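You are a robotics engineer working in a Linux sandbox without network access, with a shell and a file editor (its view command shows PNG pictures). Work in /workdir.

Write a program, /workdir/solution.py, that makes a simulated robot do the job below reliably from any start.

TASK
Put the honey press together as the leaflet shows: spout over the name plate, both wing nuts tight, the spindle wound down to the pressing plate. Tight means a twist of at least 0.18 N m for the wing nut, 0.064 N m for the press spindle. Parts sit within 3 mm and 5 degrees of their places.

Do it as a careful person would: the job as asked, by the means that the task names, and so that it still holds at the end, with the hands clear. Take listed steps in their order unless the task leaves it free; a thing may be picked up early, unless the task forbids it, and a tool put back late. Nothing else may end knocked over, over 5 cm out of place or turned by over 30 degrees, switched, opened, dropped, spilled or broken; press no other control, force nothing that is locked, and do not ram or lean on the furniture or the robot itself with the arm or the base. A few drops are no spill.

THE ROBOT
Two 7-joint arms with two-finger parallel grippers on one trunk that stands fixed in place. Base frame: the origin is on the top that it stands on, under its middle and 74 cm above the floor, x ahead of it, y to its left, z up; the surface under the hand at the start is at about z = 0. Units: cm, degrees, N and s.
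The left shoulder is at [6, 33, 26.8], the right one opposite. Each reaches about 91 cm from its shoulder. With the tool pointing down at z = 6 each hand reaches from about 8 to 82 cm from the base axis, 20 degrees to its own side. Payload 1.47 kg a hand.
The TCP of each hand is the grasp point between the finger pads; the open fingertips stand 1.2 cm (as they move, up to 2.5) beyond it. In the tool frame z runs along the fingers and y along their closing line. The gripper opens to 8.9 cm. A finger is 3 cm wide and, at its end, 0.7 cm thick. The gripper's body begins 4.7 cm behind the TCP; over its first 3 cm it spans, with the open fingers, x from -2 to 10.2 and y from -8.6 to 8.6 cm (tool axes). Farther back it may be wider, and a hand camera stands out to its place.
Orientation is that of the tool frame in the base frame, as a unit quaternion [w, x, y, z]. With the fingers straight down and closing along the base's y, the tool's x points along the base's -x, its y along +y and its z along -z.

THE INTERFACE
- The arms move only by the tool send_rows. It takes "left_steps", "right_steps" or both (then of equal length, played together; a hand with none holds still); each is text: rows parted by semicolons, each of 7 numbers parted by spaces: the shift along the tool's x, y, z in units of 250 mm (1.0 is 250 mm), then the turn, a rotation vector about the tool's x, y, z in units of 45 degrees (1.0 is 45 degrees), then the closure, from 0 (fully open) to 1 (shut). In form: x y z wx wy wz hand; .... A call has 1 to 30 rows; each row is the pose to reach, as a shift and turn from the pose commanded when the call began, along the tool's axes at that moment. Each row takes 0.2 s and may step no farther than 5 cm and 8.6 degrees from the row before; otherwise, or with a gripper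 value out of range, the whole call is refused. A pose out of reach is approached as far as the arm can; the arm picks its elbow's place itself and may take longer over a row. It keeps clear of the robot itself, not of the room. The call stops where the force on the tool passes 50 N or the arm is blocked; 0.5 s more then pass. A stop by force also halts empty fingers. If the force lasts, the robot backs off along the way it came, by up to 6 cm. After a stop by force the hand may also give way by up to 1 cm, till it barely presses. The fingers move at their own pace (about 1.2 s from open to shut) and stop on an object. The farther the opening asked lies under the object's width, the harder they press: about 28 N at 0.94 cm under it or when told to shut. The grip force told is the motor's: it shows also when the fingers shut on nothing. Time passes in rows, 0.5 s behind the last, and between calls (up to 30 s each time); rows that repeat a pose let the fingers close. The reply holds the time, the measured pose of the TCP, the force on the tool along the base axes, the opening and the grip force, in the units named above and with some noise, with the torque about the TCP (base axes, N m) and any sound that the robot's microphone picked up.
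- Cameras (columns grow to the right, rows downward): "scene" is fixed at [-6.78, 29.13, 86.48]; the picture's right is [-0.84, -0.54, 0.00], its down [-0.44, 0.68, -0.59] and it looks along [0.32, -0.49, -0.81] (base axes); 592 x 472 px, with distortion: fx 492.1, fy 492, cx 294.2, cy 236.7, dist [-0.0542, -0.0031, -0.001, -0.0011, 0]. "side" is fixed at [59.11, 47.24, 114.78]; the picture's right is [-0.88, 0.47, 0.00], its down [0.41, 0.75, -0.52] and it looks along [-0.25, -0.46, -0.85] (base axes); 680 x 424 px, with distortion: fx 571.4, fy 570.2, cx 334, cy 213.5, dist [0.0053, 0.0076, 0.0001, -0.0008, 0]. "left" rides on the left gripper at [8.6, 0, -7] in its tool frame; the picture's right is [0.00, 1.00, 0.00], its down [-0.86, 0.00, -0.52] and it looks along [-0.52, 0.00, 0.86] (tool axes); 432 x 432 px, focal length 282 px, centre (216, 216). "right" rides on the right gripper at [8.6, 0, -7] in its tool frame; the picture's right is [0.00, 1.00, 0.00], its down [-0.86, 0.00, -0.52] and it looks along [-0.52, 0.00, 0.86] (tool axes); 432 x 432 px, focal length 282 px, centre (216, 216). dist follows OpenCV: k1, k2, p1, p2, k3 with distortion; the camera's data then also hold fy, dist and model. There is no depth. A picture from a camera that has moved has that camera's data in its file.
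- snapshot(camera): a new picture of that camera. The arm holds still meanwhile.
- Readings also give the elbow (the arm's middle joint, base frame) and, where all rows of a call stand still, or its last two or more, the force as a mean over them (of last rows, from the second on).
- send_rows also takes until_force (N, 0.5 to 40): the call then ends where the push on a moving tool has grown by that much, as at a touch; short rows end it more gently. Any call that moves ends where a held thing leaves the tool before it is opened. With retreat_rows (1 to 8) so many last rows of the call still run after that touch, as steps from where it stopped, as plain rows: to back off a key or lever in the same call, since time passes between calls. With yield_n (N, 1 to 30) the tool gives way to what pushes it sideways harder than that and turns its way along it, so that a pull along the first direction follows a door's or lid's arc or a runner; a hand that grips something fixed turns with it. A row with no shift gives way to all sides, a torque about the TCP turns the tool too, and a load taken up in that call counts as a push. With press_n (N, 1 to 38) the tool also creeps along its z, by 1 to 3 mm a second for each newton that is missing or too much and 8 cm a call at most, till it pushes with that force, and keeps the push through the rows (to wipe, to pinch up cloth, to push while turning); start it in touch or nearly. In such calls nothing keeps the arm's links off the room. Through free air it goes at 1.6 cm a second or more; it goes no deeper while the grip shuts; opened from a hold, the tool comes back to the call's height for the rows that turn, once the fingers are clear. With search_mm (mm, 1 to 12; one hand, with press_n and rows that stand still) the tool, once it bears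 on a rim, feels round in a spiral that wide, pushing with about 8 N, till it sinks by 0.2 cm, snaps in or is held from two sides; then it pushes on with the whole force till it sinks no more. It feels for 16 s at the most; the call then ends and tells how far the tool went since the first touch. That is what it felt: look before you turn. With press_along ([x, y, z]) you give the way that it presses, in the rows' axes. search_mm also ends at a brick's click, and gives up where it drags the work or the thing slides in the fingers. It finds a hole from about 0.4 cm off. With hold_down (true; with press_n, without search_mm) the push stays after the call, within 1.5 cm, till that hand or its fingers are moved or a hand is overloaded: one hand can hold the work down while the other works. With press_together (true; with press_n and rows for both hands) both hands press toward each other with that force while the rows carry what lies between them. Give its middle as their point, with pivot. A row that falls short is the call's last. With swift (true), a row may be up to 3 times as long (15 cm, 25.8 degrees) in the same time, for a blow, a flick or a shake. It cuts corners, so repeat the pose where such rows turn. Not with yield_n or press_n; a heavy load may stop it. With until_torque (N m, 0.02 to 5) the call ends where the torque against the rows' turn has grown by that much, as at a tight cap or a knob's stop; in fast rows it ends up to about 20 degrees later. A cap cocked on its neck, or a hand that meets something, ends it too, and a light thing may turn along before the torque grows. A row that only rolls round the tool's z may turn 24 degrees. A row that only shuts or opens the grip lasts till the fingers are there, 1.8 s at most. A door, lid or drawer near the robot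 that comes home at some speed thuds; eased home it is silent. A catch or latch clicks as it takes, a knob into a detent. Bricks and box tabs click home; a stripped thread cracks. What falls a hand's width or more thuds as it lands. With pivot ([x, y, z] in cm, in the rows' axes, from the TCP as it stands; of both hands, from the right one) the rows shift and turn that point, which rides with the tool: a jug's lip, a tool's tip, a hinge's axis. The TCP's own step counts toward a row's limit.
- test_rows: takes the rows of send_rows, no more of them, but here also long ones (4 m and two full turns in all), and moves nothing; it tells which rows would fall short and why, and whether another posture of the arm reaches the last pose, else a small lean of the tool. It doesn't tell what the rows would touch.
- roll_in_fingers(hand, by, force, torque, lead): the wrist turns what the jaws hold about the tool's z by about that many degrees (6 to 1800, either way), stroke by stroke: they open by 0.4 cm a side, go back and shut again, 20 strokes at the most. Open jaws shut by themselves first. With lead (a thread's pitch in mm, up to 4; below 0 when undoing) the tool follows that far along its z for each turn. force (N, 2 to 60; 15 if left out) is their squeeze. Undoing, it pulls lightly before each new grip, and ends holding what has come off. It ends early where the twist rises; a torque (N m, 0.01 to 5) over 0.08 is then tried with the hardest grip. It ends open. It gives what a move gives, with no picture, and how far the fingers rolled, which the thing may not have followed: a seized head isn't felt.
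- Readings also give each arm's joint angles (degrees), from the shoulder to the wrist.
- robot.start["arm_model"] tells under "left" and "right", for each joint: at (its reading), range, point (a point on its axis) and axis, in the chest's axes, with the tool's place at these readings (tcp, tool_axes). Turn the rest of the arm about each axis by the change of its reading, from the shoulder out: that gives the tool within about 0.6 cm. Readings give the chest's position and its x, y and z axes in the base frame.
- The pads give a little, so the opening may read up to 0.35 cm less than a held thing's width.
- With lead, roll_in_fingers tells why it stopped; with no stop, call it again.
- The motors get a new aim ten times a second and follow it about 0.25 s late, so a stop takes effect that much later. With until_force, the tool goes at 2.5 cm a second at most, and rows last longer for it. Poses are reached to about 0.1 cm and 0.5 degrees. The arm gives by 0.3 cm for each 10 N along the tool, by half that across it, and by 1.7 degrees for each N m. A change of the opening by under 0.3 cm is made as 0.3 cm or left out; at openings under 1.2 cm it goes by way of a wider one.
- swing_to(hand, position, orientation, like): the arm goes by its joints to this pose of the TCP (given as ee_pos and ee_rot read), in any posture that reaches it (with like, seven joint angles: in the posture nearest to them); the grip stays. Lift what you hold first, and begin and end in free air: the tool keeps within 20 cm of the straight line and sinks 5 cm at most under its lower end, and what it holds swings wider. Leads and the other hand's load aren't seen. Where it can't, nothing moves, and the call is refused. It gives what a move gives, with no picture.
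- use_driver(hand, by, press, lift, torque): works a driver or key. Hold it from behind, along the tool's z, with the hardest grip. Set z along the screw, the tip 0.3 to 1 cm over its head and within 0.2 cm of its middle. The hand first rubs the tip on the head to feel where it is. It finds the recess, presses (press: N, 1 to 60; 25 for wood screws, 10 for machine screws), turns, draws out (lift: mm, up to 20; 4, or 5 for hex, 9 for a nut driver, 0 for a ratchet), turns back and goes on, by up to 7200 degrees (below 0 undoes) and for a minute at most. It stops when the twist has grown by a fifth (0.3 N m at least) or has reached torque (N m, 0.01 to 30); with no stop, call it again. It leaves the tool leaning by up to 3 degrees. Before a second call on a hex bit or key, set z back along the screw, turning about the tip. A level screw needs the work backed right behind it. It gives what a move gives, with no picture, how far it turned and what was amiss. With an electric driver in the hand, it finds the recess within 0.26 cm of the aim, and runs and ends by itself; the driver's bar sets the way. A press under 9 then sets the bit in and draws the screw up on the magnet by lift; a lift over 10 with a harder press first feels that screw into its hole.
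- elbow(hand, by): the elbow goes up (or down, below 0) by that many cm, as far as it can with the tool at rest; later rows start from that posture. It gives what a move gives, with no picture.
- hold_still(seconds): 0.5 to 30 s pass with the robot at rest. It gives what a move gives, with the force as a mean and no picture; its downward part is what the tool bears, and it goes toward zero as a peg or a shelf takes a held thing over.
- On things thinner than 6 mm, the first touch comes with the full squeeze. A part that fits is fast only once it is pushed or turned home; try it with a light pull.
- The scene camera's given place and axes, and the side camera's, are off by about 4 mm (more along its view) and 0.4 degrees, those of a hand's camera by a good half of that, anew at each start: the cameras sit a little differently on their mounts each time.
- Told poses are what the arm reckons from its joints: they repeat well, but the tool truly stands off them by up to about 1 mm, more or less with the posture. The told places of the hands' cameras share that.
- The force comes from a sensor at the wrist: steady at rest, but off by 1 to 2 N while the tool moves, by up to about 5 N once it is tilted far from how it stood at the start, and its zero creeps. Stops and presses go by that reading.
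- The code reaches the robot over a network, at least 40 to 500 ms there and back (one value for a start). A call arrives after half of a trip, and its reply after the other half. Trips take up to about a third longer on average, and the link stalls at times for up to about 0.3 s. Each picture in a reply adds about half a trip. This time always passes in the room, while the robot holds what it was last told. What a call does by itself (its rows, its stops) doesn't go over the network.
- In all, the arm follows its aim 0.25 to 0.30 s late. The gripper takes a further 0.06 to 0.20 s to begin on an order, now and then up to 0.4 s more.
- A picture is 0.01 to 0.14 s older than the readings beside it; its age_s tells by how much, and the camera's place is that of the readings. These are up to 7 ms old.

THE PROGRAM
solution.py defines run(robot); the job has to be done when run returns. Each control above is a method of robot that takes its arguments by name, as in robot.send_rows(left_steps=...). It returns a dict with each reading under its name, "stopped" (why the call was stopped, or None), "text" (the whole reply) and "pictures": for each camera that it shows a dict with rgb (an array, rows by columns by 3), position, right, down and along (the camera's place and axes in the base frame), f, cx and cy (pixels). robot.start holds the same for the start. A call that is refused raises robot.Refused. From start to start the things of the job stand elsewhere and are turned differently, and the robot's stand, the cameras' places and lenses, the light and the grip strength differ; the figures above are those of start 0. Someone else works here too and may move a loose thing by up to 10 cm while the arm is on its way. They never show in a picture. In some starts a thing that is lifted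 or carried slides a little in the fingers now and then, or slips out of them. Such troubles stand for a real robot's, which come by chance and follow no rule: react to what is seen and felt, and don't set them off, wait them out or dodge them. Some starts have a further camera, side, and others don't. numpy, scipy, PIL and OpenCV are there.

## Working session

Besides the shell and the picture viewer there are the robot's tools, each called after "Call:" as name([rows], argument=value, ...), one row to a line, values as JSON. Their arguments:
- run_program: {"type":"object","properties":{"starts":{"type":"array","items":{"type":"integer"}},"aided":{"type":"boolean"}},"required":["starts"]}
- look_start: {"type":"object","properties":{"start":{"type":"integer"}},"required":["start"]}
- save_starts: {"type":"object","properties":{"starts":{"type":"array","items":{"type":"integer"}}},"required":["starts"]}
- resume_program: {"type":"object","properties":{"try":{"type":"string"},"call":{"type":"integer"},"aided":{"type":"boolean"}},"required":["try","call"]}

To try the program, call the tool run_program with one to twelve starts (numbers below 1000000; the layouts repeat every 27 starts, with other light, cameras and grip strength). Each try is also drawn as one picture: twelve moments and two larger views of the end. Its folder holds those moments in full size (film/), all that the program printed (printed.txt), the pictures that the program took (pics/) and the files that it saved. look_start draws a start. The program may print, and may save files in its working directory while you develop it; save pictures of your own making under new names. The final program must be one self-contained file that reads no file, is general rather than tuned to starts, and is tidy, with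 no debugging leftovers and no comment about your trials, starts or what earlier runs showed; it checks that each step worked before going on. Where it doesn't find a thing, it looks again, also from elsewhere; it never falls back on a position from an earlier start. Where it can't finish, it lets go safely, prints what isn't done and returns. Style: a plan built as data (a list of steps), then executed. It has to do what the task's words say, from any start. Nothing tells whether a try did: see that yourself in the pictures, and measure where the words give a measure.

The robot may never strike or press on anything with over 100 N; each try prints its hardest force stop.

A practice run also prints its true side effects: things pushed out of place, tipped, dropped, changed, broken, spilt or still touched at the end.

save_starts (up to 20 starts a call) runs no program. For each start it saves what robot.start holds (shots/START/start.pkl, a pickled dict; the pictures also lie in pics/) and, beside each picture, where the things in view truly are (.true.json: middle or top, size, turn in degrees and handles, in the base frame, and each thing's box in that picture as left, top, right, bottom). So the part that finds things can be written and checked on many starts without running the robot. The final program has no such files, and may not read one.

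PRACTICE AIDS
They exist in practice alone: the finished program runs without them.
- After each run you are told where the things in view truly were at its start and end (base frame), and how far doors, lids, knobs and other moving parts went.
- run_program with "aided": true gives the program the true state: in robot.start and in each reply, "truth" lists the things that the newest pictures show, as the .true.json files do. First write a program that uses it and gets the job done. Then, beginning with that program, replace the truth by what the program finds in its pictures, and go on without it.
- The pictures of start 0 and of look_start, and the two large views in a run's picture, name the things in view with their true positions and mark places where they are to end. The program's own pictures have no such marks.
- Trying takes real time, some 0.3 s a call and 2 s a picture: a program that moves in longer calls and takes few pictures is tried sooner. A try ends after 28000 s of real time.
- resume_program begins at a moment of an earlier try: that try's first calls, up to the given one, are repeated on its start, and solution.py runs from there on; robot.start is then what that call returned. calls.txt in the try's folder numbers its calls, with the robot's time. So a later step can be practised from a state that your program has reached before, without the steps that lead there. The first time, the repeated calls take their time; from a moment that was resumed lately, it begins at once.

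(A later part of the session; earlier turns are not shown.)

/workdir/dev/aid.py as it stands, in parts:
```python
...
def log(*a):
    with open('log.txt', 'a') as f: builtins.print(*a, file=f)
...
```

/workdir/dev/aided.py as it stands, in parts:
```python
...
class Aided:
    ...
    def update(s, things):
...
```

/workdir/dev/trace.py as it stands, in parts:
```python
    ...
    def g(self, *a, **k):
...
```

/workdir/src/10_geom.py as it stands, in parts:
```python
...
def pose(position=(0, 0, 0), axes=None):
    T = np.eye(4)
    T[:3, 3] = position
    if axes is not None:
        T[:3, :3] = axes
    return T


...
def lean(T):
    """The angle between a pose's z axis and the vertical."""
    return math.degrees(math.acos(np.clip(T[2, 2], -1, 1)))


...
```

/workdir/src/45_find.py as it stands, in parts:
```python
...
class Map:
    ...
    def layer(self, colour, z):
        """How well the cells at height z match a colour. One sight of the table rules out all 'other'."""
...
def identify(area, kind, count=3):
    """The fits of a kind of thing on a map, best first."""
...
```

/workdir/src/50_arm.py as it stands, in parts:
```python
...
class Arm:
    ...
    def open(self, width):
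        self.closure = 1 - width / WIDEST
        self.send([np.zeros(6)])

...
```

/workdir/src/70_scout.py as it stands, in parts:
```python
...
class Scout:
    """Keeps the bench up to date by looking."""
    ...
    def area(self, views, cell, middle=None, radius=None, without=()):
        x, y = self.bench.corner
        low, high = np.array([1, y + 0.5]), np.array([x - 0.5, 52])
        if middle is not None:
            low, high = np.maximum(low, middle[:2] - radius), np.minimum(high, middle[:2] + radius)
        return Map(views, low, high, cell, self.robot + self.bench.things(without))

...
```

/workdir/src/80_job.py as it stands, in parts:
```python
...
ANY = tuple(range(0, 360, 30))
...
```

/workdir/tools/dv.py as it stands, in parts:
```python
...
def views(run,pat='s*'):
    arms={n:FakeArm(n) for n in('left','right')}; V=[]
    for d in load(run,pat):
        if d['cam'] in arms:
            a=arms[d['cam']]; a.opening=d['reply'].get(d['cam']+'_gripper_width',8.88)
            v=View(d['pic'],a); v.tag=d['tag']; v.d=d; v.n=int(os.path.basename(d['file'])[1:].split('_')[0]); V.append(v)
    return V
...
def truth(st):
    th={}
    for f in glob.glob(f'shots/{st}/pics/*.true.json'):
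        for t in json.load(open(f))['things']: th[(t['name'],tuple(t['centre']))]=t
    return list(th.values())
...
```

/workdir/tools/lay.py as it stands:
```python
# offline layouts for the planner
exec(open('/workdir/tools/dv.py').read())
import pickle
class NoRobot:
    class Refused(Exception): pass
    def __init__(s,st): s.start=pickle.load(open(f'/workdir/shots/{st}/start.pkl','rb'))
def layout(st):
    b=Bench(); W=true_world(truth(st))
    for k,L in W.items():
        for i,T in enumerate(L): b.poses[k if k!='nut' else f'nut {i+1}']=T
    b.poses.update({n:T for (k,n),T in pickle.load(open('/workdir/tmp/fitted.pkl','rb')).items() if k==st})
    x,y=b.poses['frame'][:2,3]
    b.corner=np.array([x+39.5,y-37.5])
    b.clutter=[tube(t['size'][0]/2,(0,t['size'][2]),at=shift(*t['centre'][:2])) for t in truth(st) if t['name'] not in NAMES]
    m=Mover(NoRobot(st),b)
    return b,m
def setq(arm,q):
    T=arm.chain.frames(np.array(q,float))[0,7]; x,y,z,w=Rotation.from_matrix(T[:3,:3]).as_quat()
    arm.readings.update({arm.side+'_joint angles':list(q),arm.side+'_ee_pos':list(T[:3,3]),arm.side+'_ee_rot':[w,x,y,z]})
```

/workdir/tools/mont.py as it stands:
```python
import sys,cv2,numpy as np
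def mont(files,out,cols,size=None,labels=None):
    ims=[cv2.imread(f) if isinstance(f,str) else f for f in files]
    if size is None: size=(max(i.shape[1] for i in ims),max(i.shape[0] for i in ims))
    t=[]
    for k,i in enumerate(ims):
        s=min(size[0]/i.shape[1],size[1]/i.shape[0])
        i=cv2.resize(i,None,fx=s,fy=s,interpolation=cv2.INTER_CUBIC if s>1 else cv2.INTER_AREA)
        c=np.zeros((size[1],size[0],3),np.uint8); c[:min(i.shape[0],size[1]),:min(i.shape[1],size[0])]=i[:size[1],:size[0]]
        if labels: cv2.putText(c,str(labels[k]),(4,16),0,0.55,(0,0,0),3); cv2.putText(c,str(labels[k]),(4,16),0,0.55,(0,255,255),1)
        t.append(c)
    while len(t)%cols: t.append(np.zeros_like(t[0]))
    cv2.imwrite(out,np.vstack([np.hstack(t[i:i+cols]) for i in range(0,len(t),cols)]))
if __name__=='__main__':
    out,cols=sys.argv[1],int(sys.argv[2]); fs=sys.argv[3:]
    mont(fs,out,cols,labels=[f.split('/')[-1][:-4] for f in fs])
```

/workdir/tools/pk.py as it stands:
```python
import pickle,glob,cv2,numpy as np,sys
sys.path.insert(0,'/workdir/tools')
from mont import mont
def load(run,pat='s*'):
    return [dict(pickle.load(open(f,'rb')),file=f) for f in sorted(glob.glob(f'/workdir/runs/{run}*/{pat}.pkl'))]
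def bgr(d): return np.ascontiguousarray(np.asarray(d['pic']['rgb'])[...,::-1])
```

```bash
cd /workdir && cat > tmp/lift.py <<'EOF'
import re,sys,glob,numpy as np
np.set_printoptions(precision=1,suppress=True)
for f in sorted(glob.glob('/workdir/runs/%s*/log.txt'%sys.argv[1])):
    print(f.split('/')[-2])
    for l in open(f):
        if l.startswith('TOPPLED'): print('  ',l[:60].strip())
        if not l.startswith('LIFT'): continue
        if 'setback' in l: print('  ',l.strip()[:100]); continue
        head=l.split(' grip')[0][5:]
        R=re.findall(r'(\w+) w([\d.]+) g(\d+) \[([^\]]*)\] y(-?\d+) t(\d+)',l)
        p0=np.array(R[0][3].split(),float); out=[]
        for r in R[1:]:
            d=np.array(r[3].split(),float)-p0; dy=int(r[4])-int(R[0][4])
            out.append('.' if np.abs(d).max()<.17 and abs(dy)<2 and int(r[5])<2 else '%s:%s y%d t%s w%s'%(r[0],d,dy,r[5],r[1]))
        if set(out)!={'.'}: print('  ',head,'w'+R[0][1],' '.join(out),*re.findall('STOP@.*',l))
        else: print('  ',head,'ok',end=';')
    print()
EOF
python3 tmp/lift.py 015; grep "^N " runs/015_start2/log.txt | head -32; grep -h "mount \[" runs/015*/log.txt;  grep -h "found frame" runs/015*/log.txt
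```

```text
015_start1
   pan 0 t153 ok;   pan 0 t171 ok;   pan 0 t189 ok;   pan 0 t207 ok;   plate 0 t229 ok;   plate 0 t247 ok;   plate 0 t266 ok;   plate 0 t284 ok;   pan 15 t306 ok;   pan 15 t324 ok;   pan 15 t342 ok;   pan 15 t360 ok;   basket 0 t384 ok;   basket 0 t404 ok;   basket 0 t423 ok;   basket 0 t448 ok;   bar 0 t471 ok;   bar 0 t489 ok;   bar 0 t508 ok;   bar 0 t526 ok;
015_start11
   pan 0 t151 ok;   pan 0 t168 ok;   pan 0 t187 ok;   pan 0 t205 ok;   plate 0 t226 ok;   plate 0 t244 w2.21 . z6:[-0.1 -0.1 -5.9] y1 t0 w0.00 STOP@5.9
   plate 0 t259 ok;   plate 0 t276 ok;   pan 15 t297 ok;   pan 15 t317 ok;   pan 15 t335 ok;   pan 15 t354 w0.44 z2:[-0.2  0.4 -2. ] y-1 t0 w0.55 z6:[-0.2  0.5 -3.4] y-1 t0 w0.00 STOP@3.4
   basket 0 t374 ok;   basket 0 t395 ok;   basket 0 t416 w0.48 . z6:[ 3.4  4.4 -5.2] y-4 t14 w0.00 STOP@6.1
   TOPPLED basket {'name': 'comb basket', 'centre': [22.1, -18.
   bar 0 t435 ok;   bar 0 t453 ok;   bar 0 t472 ok;   bar 0 t490 ok;
015_start2
   pan 0 t154 ok;   pan 0 t172 w0.41 z2:[ 0.1  0.  -2.1] y0 t0 w0.44 z6:[ 0.1  0.1 -3.6] y0 t0 w0.00 STOP@3.6
   pan 0 t187 ok;   LIFT pan setback something is in the way of the right hand
   plate 0 t221 ok;   plate 0 t240 ok;   plate 0 t260 ok;   plate 0 t281 ok;   pan 15 t304 w0.44 z2:[-0.1 -0.1 -2.2] y2 t0 w0.68 z6:[-0.1 -0.1 -3.7] y2 t0 w0.00 STOP@3.6
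   pan 15 t319 w0.44 . z6:[-0.4 -1.8 -6.1] y3 t0 w0.00 STOP@6.0
   pan 15 t335 ok;   pan 15 t353 ok;   basket 0 t377 ok;   basket 0 t397 ok;   basket 0 t417 ok;   basket 0 t437 ok;   bar 0 t460 ok;   bar 0 t478 w2.99 . z6:[-0.1  0.1 -6.2] y-2 t0 w0.00 STOP@6.2
   bar 0 t493 w2.99 . z6:[-0.   0.  -0.2] y0 t0 w2.99 z2:[ 0.  -0.  -0.2] y0 t0 w2.99
   bar 0 t512 ok;
015_start28
   pan 0 t167 ok;   pan 0 t188 ok;   pan 0 t208 ok;   pan 0 t229 ok;   plate 0 t253 ok;   plate 0 t274 ok;   plate 0 t294 ok;   LIFT plate setback the fingers did not close on the plate
   pan 15 t334 ok;   pan 15 t355 ok;   pan 15 t374 ok;   pan 15 t395 ok;   basket 0 t422 ok;   basket 0 t444 ok;   basket 0 t472 ok;   basket 0 t493 ok;   bar 0 t518 w3.00 . z6:[-7.1 -0.6 -5.7] y4 t172 w3.00 z2:[-7.2 -0.7 -5.6] y6 t180 w0.00 STOP@5.6
   TOPPLED bar {'name': 'cross bar', 'centre': [37.1, 9.6, 1.2]

015_start38
   pan 0 t158 ok;   pan 0 t176 ok;   pan 0 t195 ok;   pan 0 t214 ok;   plate 0 t235 ok;   plate 0 t254 ok;   plate 0 t272 ok;   plate 0 t291 ok;   pan 15 t313 ok;   pan 15 t332 ok;   pan 15 t351 ok;   pan 15 t369 ok;   basket 0 t394 ok;   basket 0 t416 ok;   basket 0 t438 w0.48 . z6:[ 2.8  3.9 -5.2] y-6 t13 w0.00 STOP@6.0
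   TOPPLED basket {'name': 'comb basket', 'centre': [21.5, -18.
   bar 0 t458 ok;   bar 0 t477 ok;   bar 0 t496 ok;   bar 0 t515 ok;
015_start8
   pan 0 t171 ok;   pan 0 t192 ok;   pan 0 t213 ok;   pan 0 t233 ok;   plate 0 t256 ok;   plate 0 t276 ok;   plate 0 t302 w2.20 . . z2:[ 0.1 -0.  -2.1] y-2 t0 w0.00 STOP@2.1
   plate 0 t321 w2.20 z2:[ 0. -0. -2.] y-6 t0 w1.61 z6:[ 0. -0. -2.] y-6 t0 w0.00 STOP@2.0
   pan 15 t340 ok;   pan 15 t360 ok;   pan 15 t380 ok;   pan 15 t402 ok;   basket 0 t426 ok;   basket 0 t447 w0.49 . z6:[ 5.3  3.9 -6. ] y-13 t0 w0.00 STOP@6.0
   basket 0 t464 ok;   basket 0 t485 ok;   bar 0 t509 ok;   bar 0 t529 ok;   bar 0 t549 ok;   bar 0 t570 ok;
N (0, 0, 0) [35.72 -0.05 24.96] [35.72 -0.05 24.96]
N (0, 0, 0) [35.72 -0.05 24.96] [35.72 -0.05 24.96]
N (0, 0, 0) [35.72 -0.05 24.96] [35.72 -0.05 24.96]
N (0, 0, 0) [35.72 -0.05 24.96] [35.72 -0.05 24.96]
N (0.05, 0, 0) [35.72 -0.05 24.96] [35.72 -0.05 24.96]
N (0.05, 0, 0) [35.79  0.02 24.95] [35.78  0.01 24.94]
N (0.05, 0, 0) [35.87 -0.07 24.95] [35.86 -0.07 24.95]
N (0.05, 0, 0) [35.86 -0.07 24.95] [35.86 -0.07 24.95]
N (0.05, 0, 0) [35.92  0.03 24.95] [35.92  0.02 24.94]
N (0.05, 0, 0) [35.99 -0.06 24.96] [35.98 -0.05 24.95]
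N (0, 0, 0) [35.98 -0.05 24.95] [35.98 -0.05 24.95]
N (0, 0, 0) [35.98 -0.05 24.95] [35.98 -0.05 24.95]
N (0, 0.3, 0) [35.97 -0.38 24.92] [35.97 -0.36 24.94]
N (0, -0.3, 0) [35.98 -0.01 24.93] [35.97 -0.02 24.91]
N (0, 0.3, 0) [35.97 -0.32 24.89] [35.98 -0.3  24.92]
N (0, -0.3, 0) [35.98 -0.01 24.95] [35.97 -0.02 24.93]
N (0, 0.3, 0) [35.99 -0.34 24.9 ] [36.   -0.32 24.92]
N (0, -0.3, 0) [35.97 -0.02 24.94] [35.98 -0.02 24.94]
N (0, 0.3, 0) [35.98 -0.33 24.89] [35.98 -0.31 24.91]
N (0, -0.3, 0) [35.99 -0.02 24.94] [35.99 -0.03 24.92]
N (0, 0, 2) [36.03 -0.04 22.94] [36.03 -0.04 22.98]
N (0, 0, -2) [36.    0.   24.94] [35.99 -0.01 24.9 ]
N (0, 0, 2) [36.01 -0.02 22.97] [36.   -0.04 22.95]
N (0, 0, -2) [35.96 -0.05 24.98] [35.96 -0.06 24.94]
N (0, 0, 2) [35.98 -0.07 22.89] [35.98 -0.08 22.94]
N (0, 0, -2) [36.02 -0.03 25.01] [36.01 -0.04 24.97]
N (0, 0, 2) [35.91  0.   22.96] [35.93 -0.03 22.98]
N (0, 0, -2) [35.97  0.03 24.93] [35.97  0.02 24.9 ]
N (0, 0, 0) [35.97  0.02 24.9 ] [35.97  0.02 24.9 ]
N (0, 0, 0) [35.97  0.02 24.9 ] [35.97  0.02 24.9 ]
    mount [-0.15  0.09 -0.59 -0.05  0.11  0.11]
    mount [ 0.02 -0.08 -0.28 -0.12 -0.13 -0.03]
    mount [ 0.04  0.35 -0.32 -0.01  0.16  0.04]
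    mount [ 0.19 -0.05  0.07  0.14 -0.02 -0.06]
    mount [ 0.14 -0.3  -0.06  0.18  0.11  0.02]
    mount [-0.08 -0.11 -0.18  0.01 -0.16 -0.03]
    found frame [ 33.05 -10.57   0.  ] h-0.1 l0.0
    found frame [ 32.98 -10.54   0.  ] h-0.1 l0.0
    found frame [ 32.96 -10.54   0.  ] h0.1 l0.0
    found frame [ 32.98 -10.48   0.  ] h0.1 l0.0
    found frame [ 33.02 -10.5    0.  ] h-0.1 l0.0
    found frame [ 32.94 -10.52   0.  ] h-0.1 l0.0
```

```bash
cd /workdir
python3 - <<'EOF'
exec(open('/workdir/tools/dv.py').read())
for d in load('014_start11','s04[67]*'): print(d['file'][-22:],d['reply']['right_joint angles'],d['reply']['right_elbow'])
for t in truth(11): print(t['name'],t['size'],{k:v for k,v in t.items() if k not in('name','size','centre','box','yaw','tilt')})
EOF
n=$(grep -n "mount\|take \['spindle'\]" runs/014_start2/log.txt | grep "spindle" | head -1 | cut -d: -f1); sed -n "$n,+60p" runs/014_start2/log.txt | cut -c1-175 | grep -v "hold_still\|send_rows r  p.*g0 *$" | head -40
```

```text
rt11/s0465_inspect.pkl [-58.6, -46.7, 45.6, 158.5, 35.5, 63.4, -131.3] [-0.6, -14.99, 49.61]
drip pan [11.6, 14.6, 3.0] {'foot_top_z': [0.0, 3.0]}
comb basket [8.6, 8.6, 8.0] {'foot_top_z': [0.0, 8.0]}
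pressing plate [7.8, 7.8, 4.8] {'foot_top_z': [0.0, 4.8]}
cross bar [19.4, 3.0, 2.4] {'foot_top_z': [0.0, 2.4]}
wing nut [4.0, 1.8, 2.2] {'foot_top_z': [0.0, 1.8]}
wing nut [4.0, 1.8, 2.2] {'foot_top_z': [0.0, 1.8]}
press spindle [5.0, 5.0, 9.2] {'foot_top_z': [0.8, 10.1]}
honey press frame [20.0, 13.5, 16.0] {'foot_top_z': [0.0, 16.0]}
honey press leaflet [42.0, 19.3, 26.5] {'foot_top_z': [0.0, 26.5]}
spindle rest [14.0, 4.4, 4.0] {'foot_top_z': [0.0, 4.0]}
feed lid [12.5, 12.5, 10.0] {'foot_top_z': [0.0, 10.0]}
cone strainer [9.4, 9.4, 8.0] {'foot_top_z': [0.0, 8.0]}
>> take ['spindle']
    chose spindle right tilt 15 w4.7 q [ 52.  20. -14.  90.  -4.  84. 147.]
    refit spindle [ 44.69 -10.01   1.07] h161.8 l80.5 sup 0.51 n91 d[ 0.   -0.01 -0.09 -0.03  0.08 -0.  ] err[-4.01 -0.79 -0.21] dh-53.2
  #790 t1213 send_rows r {'until_force': 6} p[47.06, -1.96, 8.25] F[-1.1, 0.8, -0.2] T[-0.09, -0.12, 0.04] w6.36 g0   
    refit spindle [ 44.64 -10.01   0.99] h161.0 l80.1 sup 0.47 n158 d[ 0.06 -0.07 -0.03 -0.32 -0.81  0.05] err[-4.07 -0.79 -0.29] dh-54.0
  #793 t1215 send_rows r {'until_force': 6} p[47.22, -2.02, 8.28] F[-0.1, -0.3, -0.3] T[0.02, -0.01, 0.0] w6.36 g0   
  #798 t1221 send_rows r {'until_force': 6} p[47.13, -1.98, 3.06] F[-0.3, -0.1, -0.3] T[0.01, -0.04, 0.0] w6.36 g0   
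  #799 t1222 send_rows r  p[47.1, -1.96, 3.07] F[-0.4, 0.1, -0.1] T[-0.02, -0.05, 0.01] w4.96 g26   
  #801 t1226 send_rows r  p[47.09, -1.91, 23.41] F[-0.2, 0.0, -1.5] T[-0.02, -0.03, 0.01] w4.96 g26   
    in hand spindle [44.59 -9.82 21.35] h161.3 l80.8 sup 0.41 n194 d[-0.1  -0.03  0.08  0.23  1.1  -0.25] err[-3.82 -0.57 -0.23] dh-50.7
  #804 t1232 send_rows r  p[33.81, -10.68, 28.92] F[-0.2, 0.2, -1.2] T[-0.03, 0.02, 0.03] w4.96 g26   
  #805 t1232 send_rows r  p[33.67, -10.68, 28.85] F[-0.1, 0.0, -1.0] T[0.0, -0.01, -0.01] w4.96 g27   
>> line_up [270]
    in hand spindle [ 32.68 -10.71  20.24] h-90.6 l2.5 sup 0.39 n190 d[ 0.08 -0.   -0.04  0.04 -2.2  -0.16] err[-0.42 -0.01 -0.16] dh-89.6
!!! refit_press: the frame is no longer where it was
!! line_up: the frame is no longer where it was
>> recover []
>>> clear_hands []
>>>> put_down []
  #809 t1239 send_rows r  p[47.23, -1.94, 23.51] F[0.0, 0.1, -1.1] T[-0.01, -0.02, 0.0] w4.96 g26   
  #810 t1240 send_rows r  p[47.17, -2.04, 23.47] F[-0.1, -0.1, -1.2] T[0.0, -0.01, 0.0] w4.96 g26   
  #811 t1248 send_rows r {'until_force': 6} p[47.14, -2.03, 4.06] F[-0.2, -0.1, -1.2] T[0.0, -0.06, 0.01] w4.96 g27   
  #812 t1251 send_rows r {'until_force': 3} p[47.13, -1.93, 3.08] F[-0.4, -0.2, -0.1] T[0.01, -0.07, 0.01] w4.96 g26  STOP stopped in row 12 (right hand): the force on the too
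>>>>> let_go []
  #817 t1258 send_rows l  p[39.09, 38.83, 47.81] F[0.1, 0.3, 0.0] T[-0.05, 0.01, -0.01] w5.17 g0   
>>>> survey []
  #819 t1262 swing_to r  p[42.38, -23.74, 43.16] F[-0.2, 0.1, 0.0] T[-0.02, -0.03, -0.01] w8.87 g0 dq 1.2  
  #820 t1264 swing_to r  p[34.1, -27.0, 42.1] F[-0.3, 0.2, -0.1] T[-0.03, -0.03, 0.0] w8.87 g0 dq 0.6  
  #825 t1273 swing_to r  p[25.57, 10.7, 42.18] F[-0.1, 0.1, -0.3] T[-0.01, -0.01, 0.0] w8.87 g0 dq 1.4  
```

```bash
cd /workdir && grep -v "hold_still\|send_rows r  p\|found\|corner\|swing_to" runs/014_start8/log.txt | awk '/take \[.spindle/{c++} c>=1' | cut -c1-175 | head -75; grep -B12 "check_wound" runs/014_start8/log.txt | grep "hold_still" | cut -c1-130
```

```text
>> take ['spindle']
    chose spindle right tilt 0 w4.7 q [  5. -10.  16. 125.   3.  65. 114.]
    refit spindle [ 44.37 -24.5    0.29] h172.5 l67.2 sup 0.47 n83 d[ 0.04  0.03  0.11 -0.04 -0.12  0.01] err[-4.35 -2.54 -0.09] dh-74.5
  #1014 t1626 send_rows r {'until_force': 6} p[44.86, -16.93, 9.11] F[-0.4, 0.2, -1.2] T[0.0, -0.08, 0.03] w6.40 g0   
    refit spindle [ 44.42 -24.53   0.17] h172.8 l67.1 sup 0.45 n160 d[-0.03 -0.11 -0.07 -0.13  0.22  0.19] err[-4.31 -2.56 -0.21] dh-74.2
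  #1017 t1629 send_rows r {'until_force': 6} p[45.12, -16.78, 9.13] F[-0.6, 0.3, -1.4] T[0.0, -0.1, 0.04] w6.40 g0   
  #1022 t1635 send_rows r {'until_force': 6} p[45.0, -16.87, 3.82] F[-0.4, 0.0, -0.9] T[0.04, -0.09, 0.03] w6.40 g0   
    in hand spindle [ 44.42 -24.51  20.65] h172.6 l67.5 sup 0.35 n196 d[ 0.04 -0.02  0.12  0.44  0.56  0.37] err[-4.24 -2.33 -0.3 ] dh-71.4
>> line_up [270]
    in hand spindle [ 33.   -10.63  20.36] h-90.4 l0.4 sup 0.37 n197 d[ 0.   -0.01  0.    0.33  0.27 -0.06] err[ 0.   -0.11 -0.04] dh-89.4
    refit press [ 32.84 -10.59   0.02] h-0.2 l0.0 sup 0.58 n7 d[-0.04 -0.08  0.02 -0.   -0.   -0.04] err[-0.16 -0.09  0.02] dh-0.2
!!! refit: the bar is no longer where it was
!! line_up: the bar is no longer where it was
>> recover []
>>> clear_hands []
>>>> put_down []
  #1035 t1664 send_rows r {'until_force': 6} p[44.96, -16.91, 4.8] F[-0.4, 0.3, -2.6] T[0.0, -0.07, 0.03] w4.97 g27   
  #1036 t1667 send_rows r {'until_force': 3} p[45.04, -16.9, 3.87] F[-0.6, 0.3, -1.6] T[-0.09, -0.11, 0.02] w4.97 g27  STOP stopped in row 13 (right hand): the force on the to
>>>>> let_go []
  #1041 t1674 send_rows l  p[39.06, 38.82, 47.75] F[-0.6, 0.7, -0.4] T[-0.13, -0.12, 0.01] w8.89 g0   
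>>>> survey []
>>> inspect ['spindle']
    inspected spindle [ 44.39 -24.63   0.44] h172.2 l68.5 err[-3.63 -1.64  0.07] dh-58.8
>> take ['spindle']
    chose spindle right tilt 15 w4.7 q [-48. -15.  72. 118.   1.  73. 115.]
    refit spindle [ 44.36 -24.54   0.46] h172.0 l68.4 sup 0.44 n79 d[ 0.03 -0.01  0.08 -0.11 -0.22  0.03] err[-3.65 -1.56  0.08] dh-59.0
  #1091 t1751 send_rows r {'until_force': 6} p[44.79, -16.6, 9.4] F[-0.4, 0.3, -1.0] T[-0.06, -0.06, 0.03] w6.40 g0   
    refit spindle [ 44.35 -24.56   0.37] h171.7 l67.6 sup 0.46 n118 d[ 0.03 -0.07 -0.05 -0.65 -0.34  0.15] err[-3.67 -1.58 -0.01] dh-59.3
  #1094 t1754 send_rows r {'until_force': 6} p[44.79, -16.7, 9.51] F[-0.6, 0.1, -1.2] T[-0.03, -0.08, 0.03] w6.40 g0   
  #1099 t1760 send_rows r {'until_force': 6} p[44.82, -16.77, 4.18] F[-0.6, 0.1, -0.8] T[-0.02, -0.09, 0.03] w6.40 g0   
    in hand spindle [ 44.41 -24.54  20.59] h172.0 l67.5 sup 0.41 n183 d[ 0.    0.02  0.18  0.28 -0.31  0.06] err[-3.63 -1.64 -0.16] dh-59.0
>> line_up [210]
    in hand spindle [ 32.88 -10.46  20.39] h-150.3 l0.5 sup 0.39 n184 d[-0.02 -0.01 -0.01  0.28 -0.35  0.46] err[-0.19 -0.   -0.11] dh-89.3
    refit press [ 32.91 -10.48  -0.04] h-0.2 l0.0 sup 0.63 n112 d[ 0.01 -0.   -0.04 -0.02 -0.01 -0.2 ] err[-0.09  0.02 -0.04] dh-0.2
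    refit bar [ 32.92 -10.57  13.46] h89.3 l0.0 sup 0.68 n85 d[-0.01  0.   -0.01 -0.    0.    0.02] err[-0.08  0.03 -0.04] dh0.3
  #1109 t1775 send_rows r {'until_force': 6} p[33.3, -11.04, 26.26] F[1.8, -0.8, -3.9] T[0.38, 0.33, 0.13] w4.83 g27   
    in hand spindle [ 32.97 -10.63  16.35] h-150.9 l0.2 sup 0.42 n185 d[ 0.06 -0.02 -0.03 -0.    0.41  0.26] err[-0.17 -0.11 -0.16] dh-88.9
    refit press [ 32.84 -10.5   -0.08] h-0.3 l0.0 sup 0.64 n210 d[-0.07 -0.01 -0.08 -0.09 -0.01 -0.07] err[-0.16  0.   -0.08] dh-0.3
    refit bar [ 32.86 -10.54  13.45] h89.2 l0.0 sup 0.66 n216 d[ 0.02  0.   -0.    0.    0.    0.01] err[-0.14  0.06 -0.05] dh0.2
    in hand spindle [ 32.82 -10.55  16.38] h-150.7 l0.2 sup 0.41 n184 d[-0.03  0.01  0.01  0.28 -0.1   0.15] err[-0.22 -0.13 -0.12] dh-89.7
    refit press [ 32.79 -10.5   -0.13] h-0.3 l0.0 sup 0.63 n208 d[-0.04 -0.   -0.13 -0.11 -0.03 -0.05] err[-0.21  0.   -0.13] dh-0.3
    refit bar [ 32.85 -10.51  13.44] h89.2 l0.0 sup 0.66 n214 d[ 0.02  0.   -0.    0.    0.01  0.  ] err[-0.15  0.09 -0.06] dh0.2
    in hand spindle [ 32.9  -10.39  16.46] h-150.5 l0.3 sup 0.40 n185 d[-0.03  0.    0.03  0.22 -0.01  0.18] err[-0.14 -0.07 -0.14] dh-89.5
    refit press [ 32.7  -10.54  -0.22] h-0.3 l0.0 sup 0.60 n206 d[-0.1  -0.05 -0.22 -0.15 -0.03 -0.05] err[-0.3  -0.04 -0.22] dh-0.3
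    refit bar [ 32.82 -10.51  13.43] h89.1 l0.0 sup 0.63 n211 d[ 0.02  0.   -0.    0.01  0.02 -0.  ] err[-0.18  0.09 -0.07] dh0.1
    in hand spindle [ 32.83 -10.47  16.42] h-150.6 l0.2 sup 0.40 n186 d[ 0.01 -0.01 -0.02  0.19 -0.01 -0.05] err[-0.21 -0.04 -0.08] dh-89.6
    refit press [ 32.69 -10.75  -0.27] h-0.2 l0.0 sup 0.42 n207 d[-0.01 -0.21 -0.27 -0.03  0.02 -0.  ] err[-0.31 -0.25 -0.27] dh-0.2
    refit bar [ 32.94 -10.71  13.53] h89.0 l0.0 sup 0.53 n210 d[ 0.    0.02 -0.02 -0.01  0.02 -0.1 ] err[-0.06 -0.11  0.03] dh0.0
>> insert [210, False]
  #1138 t1805 send_rows r {'until_force': 4} p[33.49, -11.13, 24.07] F[4.2, 1.9, -3.2] T[0.37, 0.32, 0.06] w4.83 g27  STOP stopped in row 21 (right hand): the force on the too
  #1139 t1807 send_rows r {'press_n': 1.2999999999999998, 'press_along': [0.80161566785805, 0.0017640740911118447, 0.5978371091585848]} p[32.96, -11.31, 23.97] F[1.9, 1.2, -0.
  #1141 t1810 send_rows r {'until_force': 4} p[32.96, -11.31, 23.97] F[2.2, -1.0, -3.2] T[0.64, 0.05, 0.21] w4.83 g27  STOP stopped in row 5 (right hand): the force on the too
>> let_go []
>> check ['spindle']
    refit press [ 32.66 -11.12  -0.01] h0.9 l0.0 sup 0.30 n1283 d[-0.03 -0.37 -0.01 -0.05 -0.28  0.86] err[-0.34 -0.62 -0.01] dh0.9
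    refit spindle [ 32.95 -10.61  15.11] h164.0 l0.2 sup 0.47 n109 d[-0.   -0.01 -0.02  0.31 -0.08 -0.72] err[-0.05 -0.01 -0.19] dh90.0
!! check: the spindle does not sit in its place
>> recover []
>>> clear_hands []
  #1157 t1831 send_rows l  p[39.05, 38.82, 47.75] F[-0.8, 0.4, -0.3] T[-0.08, -0.14, 0.02] w8.89 g0   
>>>> survey []
>>> inspect ['spindle']
!!! inspect: the spindle is no longer where it was
!! inspect: the spindle is no longer where it was
>> recover []
>>> clear_hands []
  #1208 t1906 send_rows l  p[39.06, 38.82, 47.75] F[-0.5, 0.6, -0.3] T[-0.11, -0.1, 0.02] w8.89 g0   
>>>> survey []
>>> inspect ['spindle']
!!! inspect: the spindle is no longer where it was
!! inspect: the spindle is no longer where it was
>> recover []
>>> clear_hands []
  #1257 t1975 send_rows l  p[39.06, 38.82, 47.75] F[-0.6, 0.4, -0.5] T[-0.08, -0.12, 0.02] w8.89 g0   
>>>> survey []
  #737 t1180 hold_still r {'seconds': 0.5} p[32.92, -18.31, 18.95] F[-3.7, -0.5, 1.6] T[-0.05, -0.3, 0.19] w0.38 g26   
  #739 t1182 hold_still r {'seconds': 0.5} p[32.92, -18.31, 18.95] F[0.5, 1.3, -0.7] T[-0.09, -0.23, 0.13] w0.38 g26   
  #741 t1184 hold_still r {'seconds': 0.5} p[32.92, -18.31, 18.95] F[-1.7, 0.0, 0.0] T[-0.02, -0.36, 0.2] w0.38 g27   
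  #743 t1186 hold_still r {'seconds': 0.5} p[32.92, -18.31, 18.95] F[1.9, 1.6, -0.6] T[-0.12, 0.01, 0.24] w0.38 g26   
  #745 t1188 hold_still r {'seconds': 0.5} p[32.92, -18.3, 18.94] F[-2.2, 0.3, 0.9] T[-0.1, 0.0, 0.45] w0.45 g26   
  #976 t1571 hold_still r {'seconds': 0.5} p[32.94, -2.8, 18.98] F[-0.8, 0.5, -1.0] T[-0.04, -0.09, 0.09] w0.38 g25   
  #978 t1573 hold_still r {'seconds': 0.5} p[32.93, -2.8, 18.98] F[-1.8, -1.2, 0.4] T[0.11, -0.13, 0.06] w0.38 g26   
  #980 t1575 hold_still r {'seconds': 0.5} p[32.93, -2.8, 18.99] F[-0.7, 0.3, -0.9] T[0.25, -0.19, 0.16] w0.38 g26   
  #982 t1577 hold_still r {'seconds': 0.5} p[32.93, -2.79, 18.98] F[-1.7, -0.9, 1.2] T[-0.21, -0.04, 0.15] w0.38 g26   
  #984 t1580 hold_still r {'seconds': 0.5} p[32.92, -2.79, 18.98] F[0.3, 2.4, -0.9] T[0.01, -0.16, 0.29] w0.38 g26   
```

```bash
cd /workdir && cat tmp/a.py | head -40; cat > tmp/b.py <<'EOF'
exec(open('/workdir/tools/lay.py').read())
V=views('014_start1','s00[0-5]*'); V=[v for v in V if v.tag in('survey','calibrate')]
e=views('014_start1','s0065*')[0].d['extra']; V[0].arm.mount=e['mount']
b,m=layout(1); s=Scout(m); b.poses.clear(); b.poses.update({k:T for k,T in e['poses'].items() if 'nut' not in k}); b.clutter=[]
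for k in range(2):
    A=s.area(V,.25)
    for f in identify(A,'nut'): print(k,f.pose[:3,3],'%.0f'%lean(f.pose),'%.2f %.2f'%(f.score,f.support),f.count)
    b.poses['nut 1']=e['poses']['nut 1']
    cv2.imwrite('tmp/m%d.png'%k,np.uint8(255*A.layer('amber',1.5)))
EOF
python3 tmp/b.py
```

```text
exec(open('/workdir/tools/lay.py').read())
import time
mounts=pickle.load(open('tmp/mounts.pkl','rb'))
for run in RUNS[int(sys.argv[1])::2]:
    st=int(run.split('start')[1])%27
    V=views(run); S=[v for v in V if v.tag.startswith('survey')]; C=[v for v in V if v.tag.startswith('calib')]; W=true_world(truth(st)); t0=time.time()
    b=Bench(); m=Mover(NoRobot(st),b); sc=Scout(m); arm=m.arms[0]
    for v in V: v.arm=arm
    low,high=Map(S,(0,-90),(95,40),0.4,[]).extent(); b.corner=np.array([high[0],low[1]])
    sc.find_frame(S); it=iter(C); m.look=lambda *a,**k: next(it); sc.calibrate(arm); sc.find_loose(S+C)
    F=W['frame'][0]; out=['wall %.1f %.1f'%tuple(b.corner-F[:2,3]),'dm %s'%(arm.mount-mounts[run])]
    for n in ('frame',)+LARGE+SMALL:
        k=kind_of(n)
        if n not in b.poses: out.append(n+' NONE'); continue
        c=shift(z={'spindle':4.6,'nut':1.1}.get(k,0)); e=min(np.linalg.norm((b.poses[n]@c-T@c)[:3,3]) for T in W[k])
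        out.append('%s %s%.2f'%(k[:3],'!!!' if e>.6 else '',e)+(' %.0f'%wrap(heading(b.poses[n])-heading(W[k][0])) if k in('pan','leaflet') else ''))
    print(run[-2:],'%.0fs'%(time.time()-t0),' '.join(out),'clutter',len(b.clutter),[c.at[:2,3].round().tolist()+[round(c.radius)] for c in b.clutter if c.at[1,3]<F[1,3]+40])
0 [ 34.04 -40.16   0.81] 90 0.40 0.37 318
0 [ 44.33 -28.83   0.62] 1 0.38 0.34 551
0 [43.75 11.96 -0.  ] 1 0.37 0.29 134
0 [31.02  9.54  0.52] 91 0.24 0.39 544
0 [ 44.3  -29.26   1.92] 84 0.28 0.27 477
0 [ 33.31 -38.37   1.25] 1 0.33 0.22 450
1 [ 34.04 -40.16   0.81] 90 0.40 0.37 318
1 [43.75 11.96 -0.  ] 1 0.37 0.29 134
1 [ 44.31 -28.83   0.63] 1 0.30 0.33 462
1 [31.02  9.54  0.52] 91 0.24 0.39 544
1 [ 33.31 -38.37   1.25] 1 0.33 0.22 450
1 [21.81 -4.75  0.88] 91 0.21 0.29 841
```

```bash
cd /workdir && cat >> tmp/b.py <<'EOF'
ims=[]
for v in V[:6]:
    ims+=[np.uint8(v.rgb[...,::-1]),cv2.cvtColor(np.uint8(255*v.colours['amber']),cv2.COLOR_GRAY2BGR)]
ims=[cv2.resize(i,(400,400)) for i in ims]
cv2.imwrite('tmp/m.png',np.vstack([np.hstack(ims[i:i+4]) for i in (0,4,8)]))
EOF
python3 tmp/b.py >/dev/null
```

```text
(no output)
```

View /workdir/tmp/m.png

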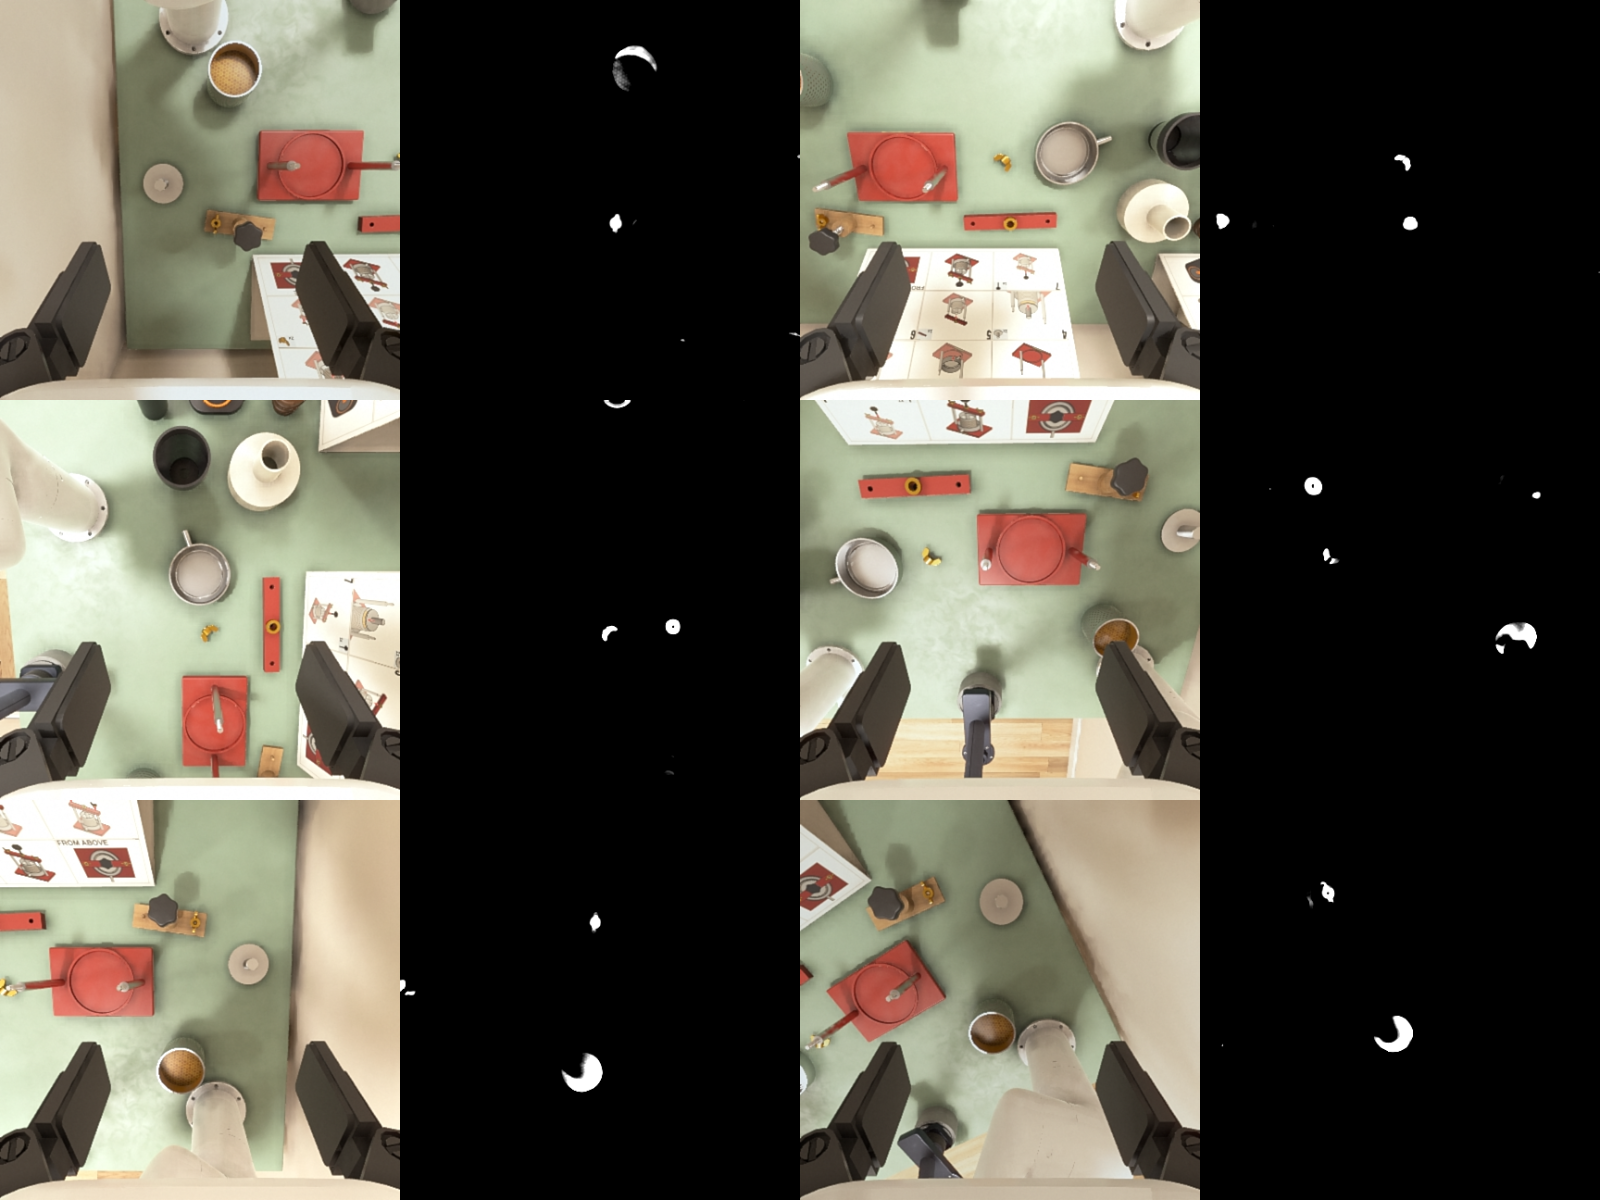

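```bash
cd /workdir && cat >> tmp/b.py <<'EOF'
ims=[]
for v in V[6:]:
    ims+=[np.uint8(v.rgb[...,::-1]),cv2.cvtColor(np.uint8(255*v.colours['amber']),cv2.COLOR_GRAY2BGR)]
ims+=[cv2.imread('tmp/m0.png')[:285],cv2.imread('tmp/m1.png')[:285]]*2
ims=[cv2.resize(i,(400,400)) for i in ims]
cv2.imwrite('tmp/m.png',np.vstack([np.hstack(ims[i:i+4]) for i in (0,4,8)]))
EOF
python3 tmp/b.py >/dev/null
```

```text
(no output)
```

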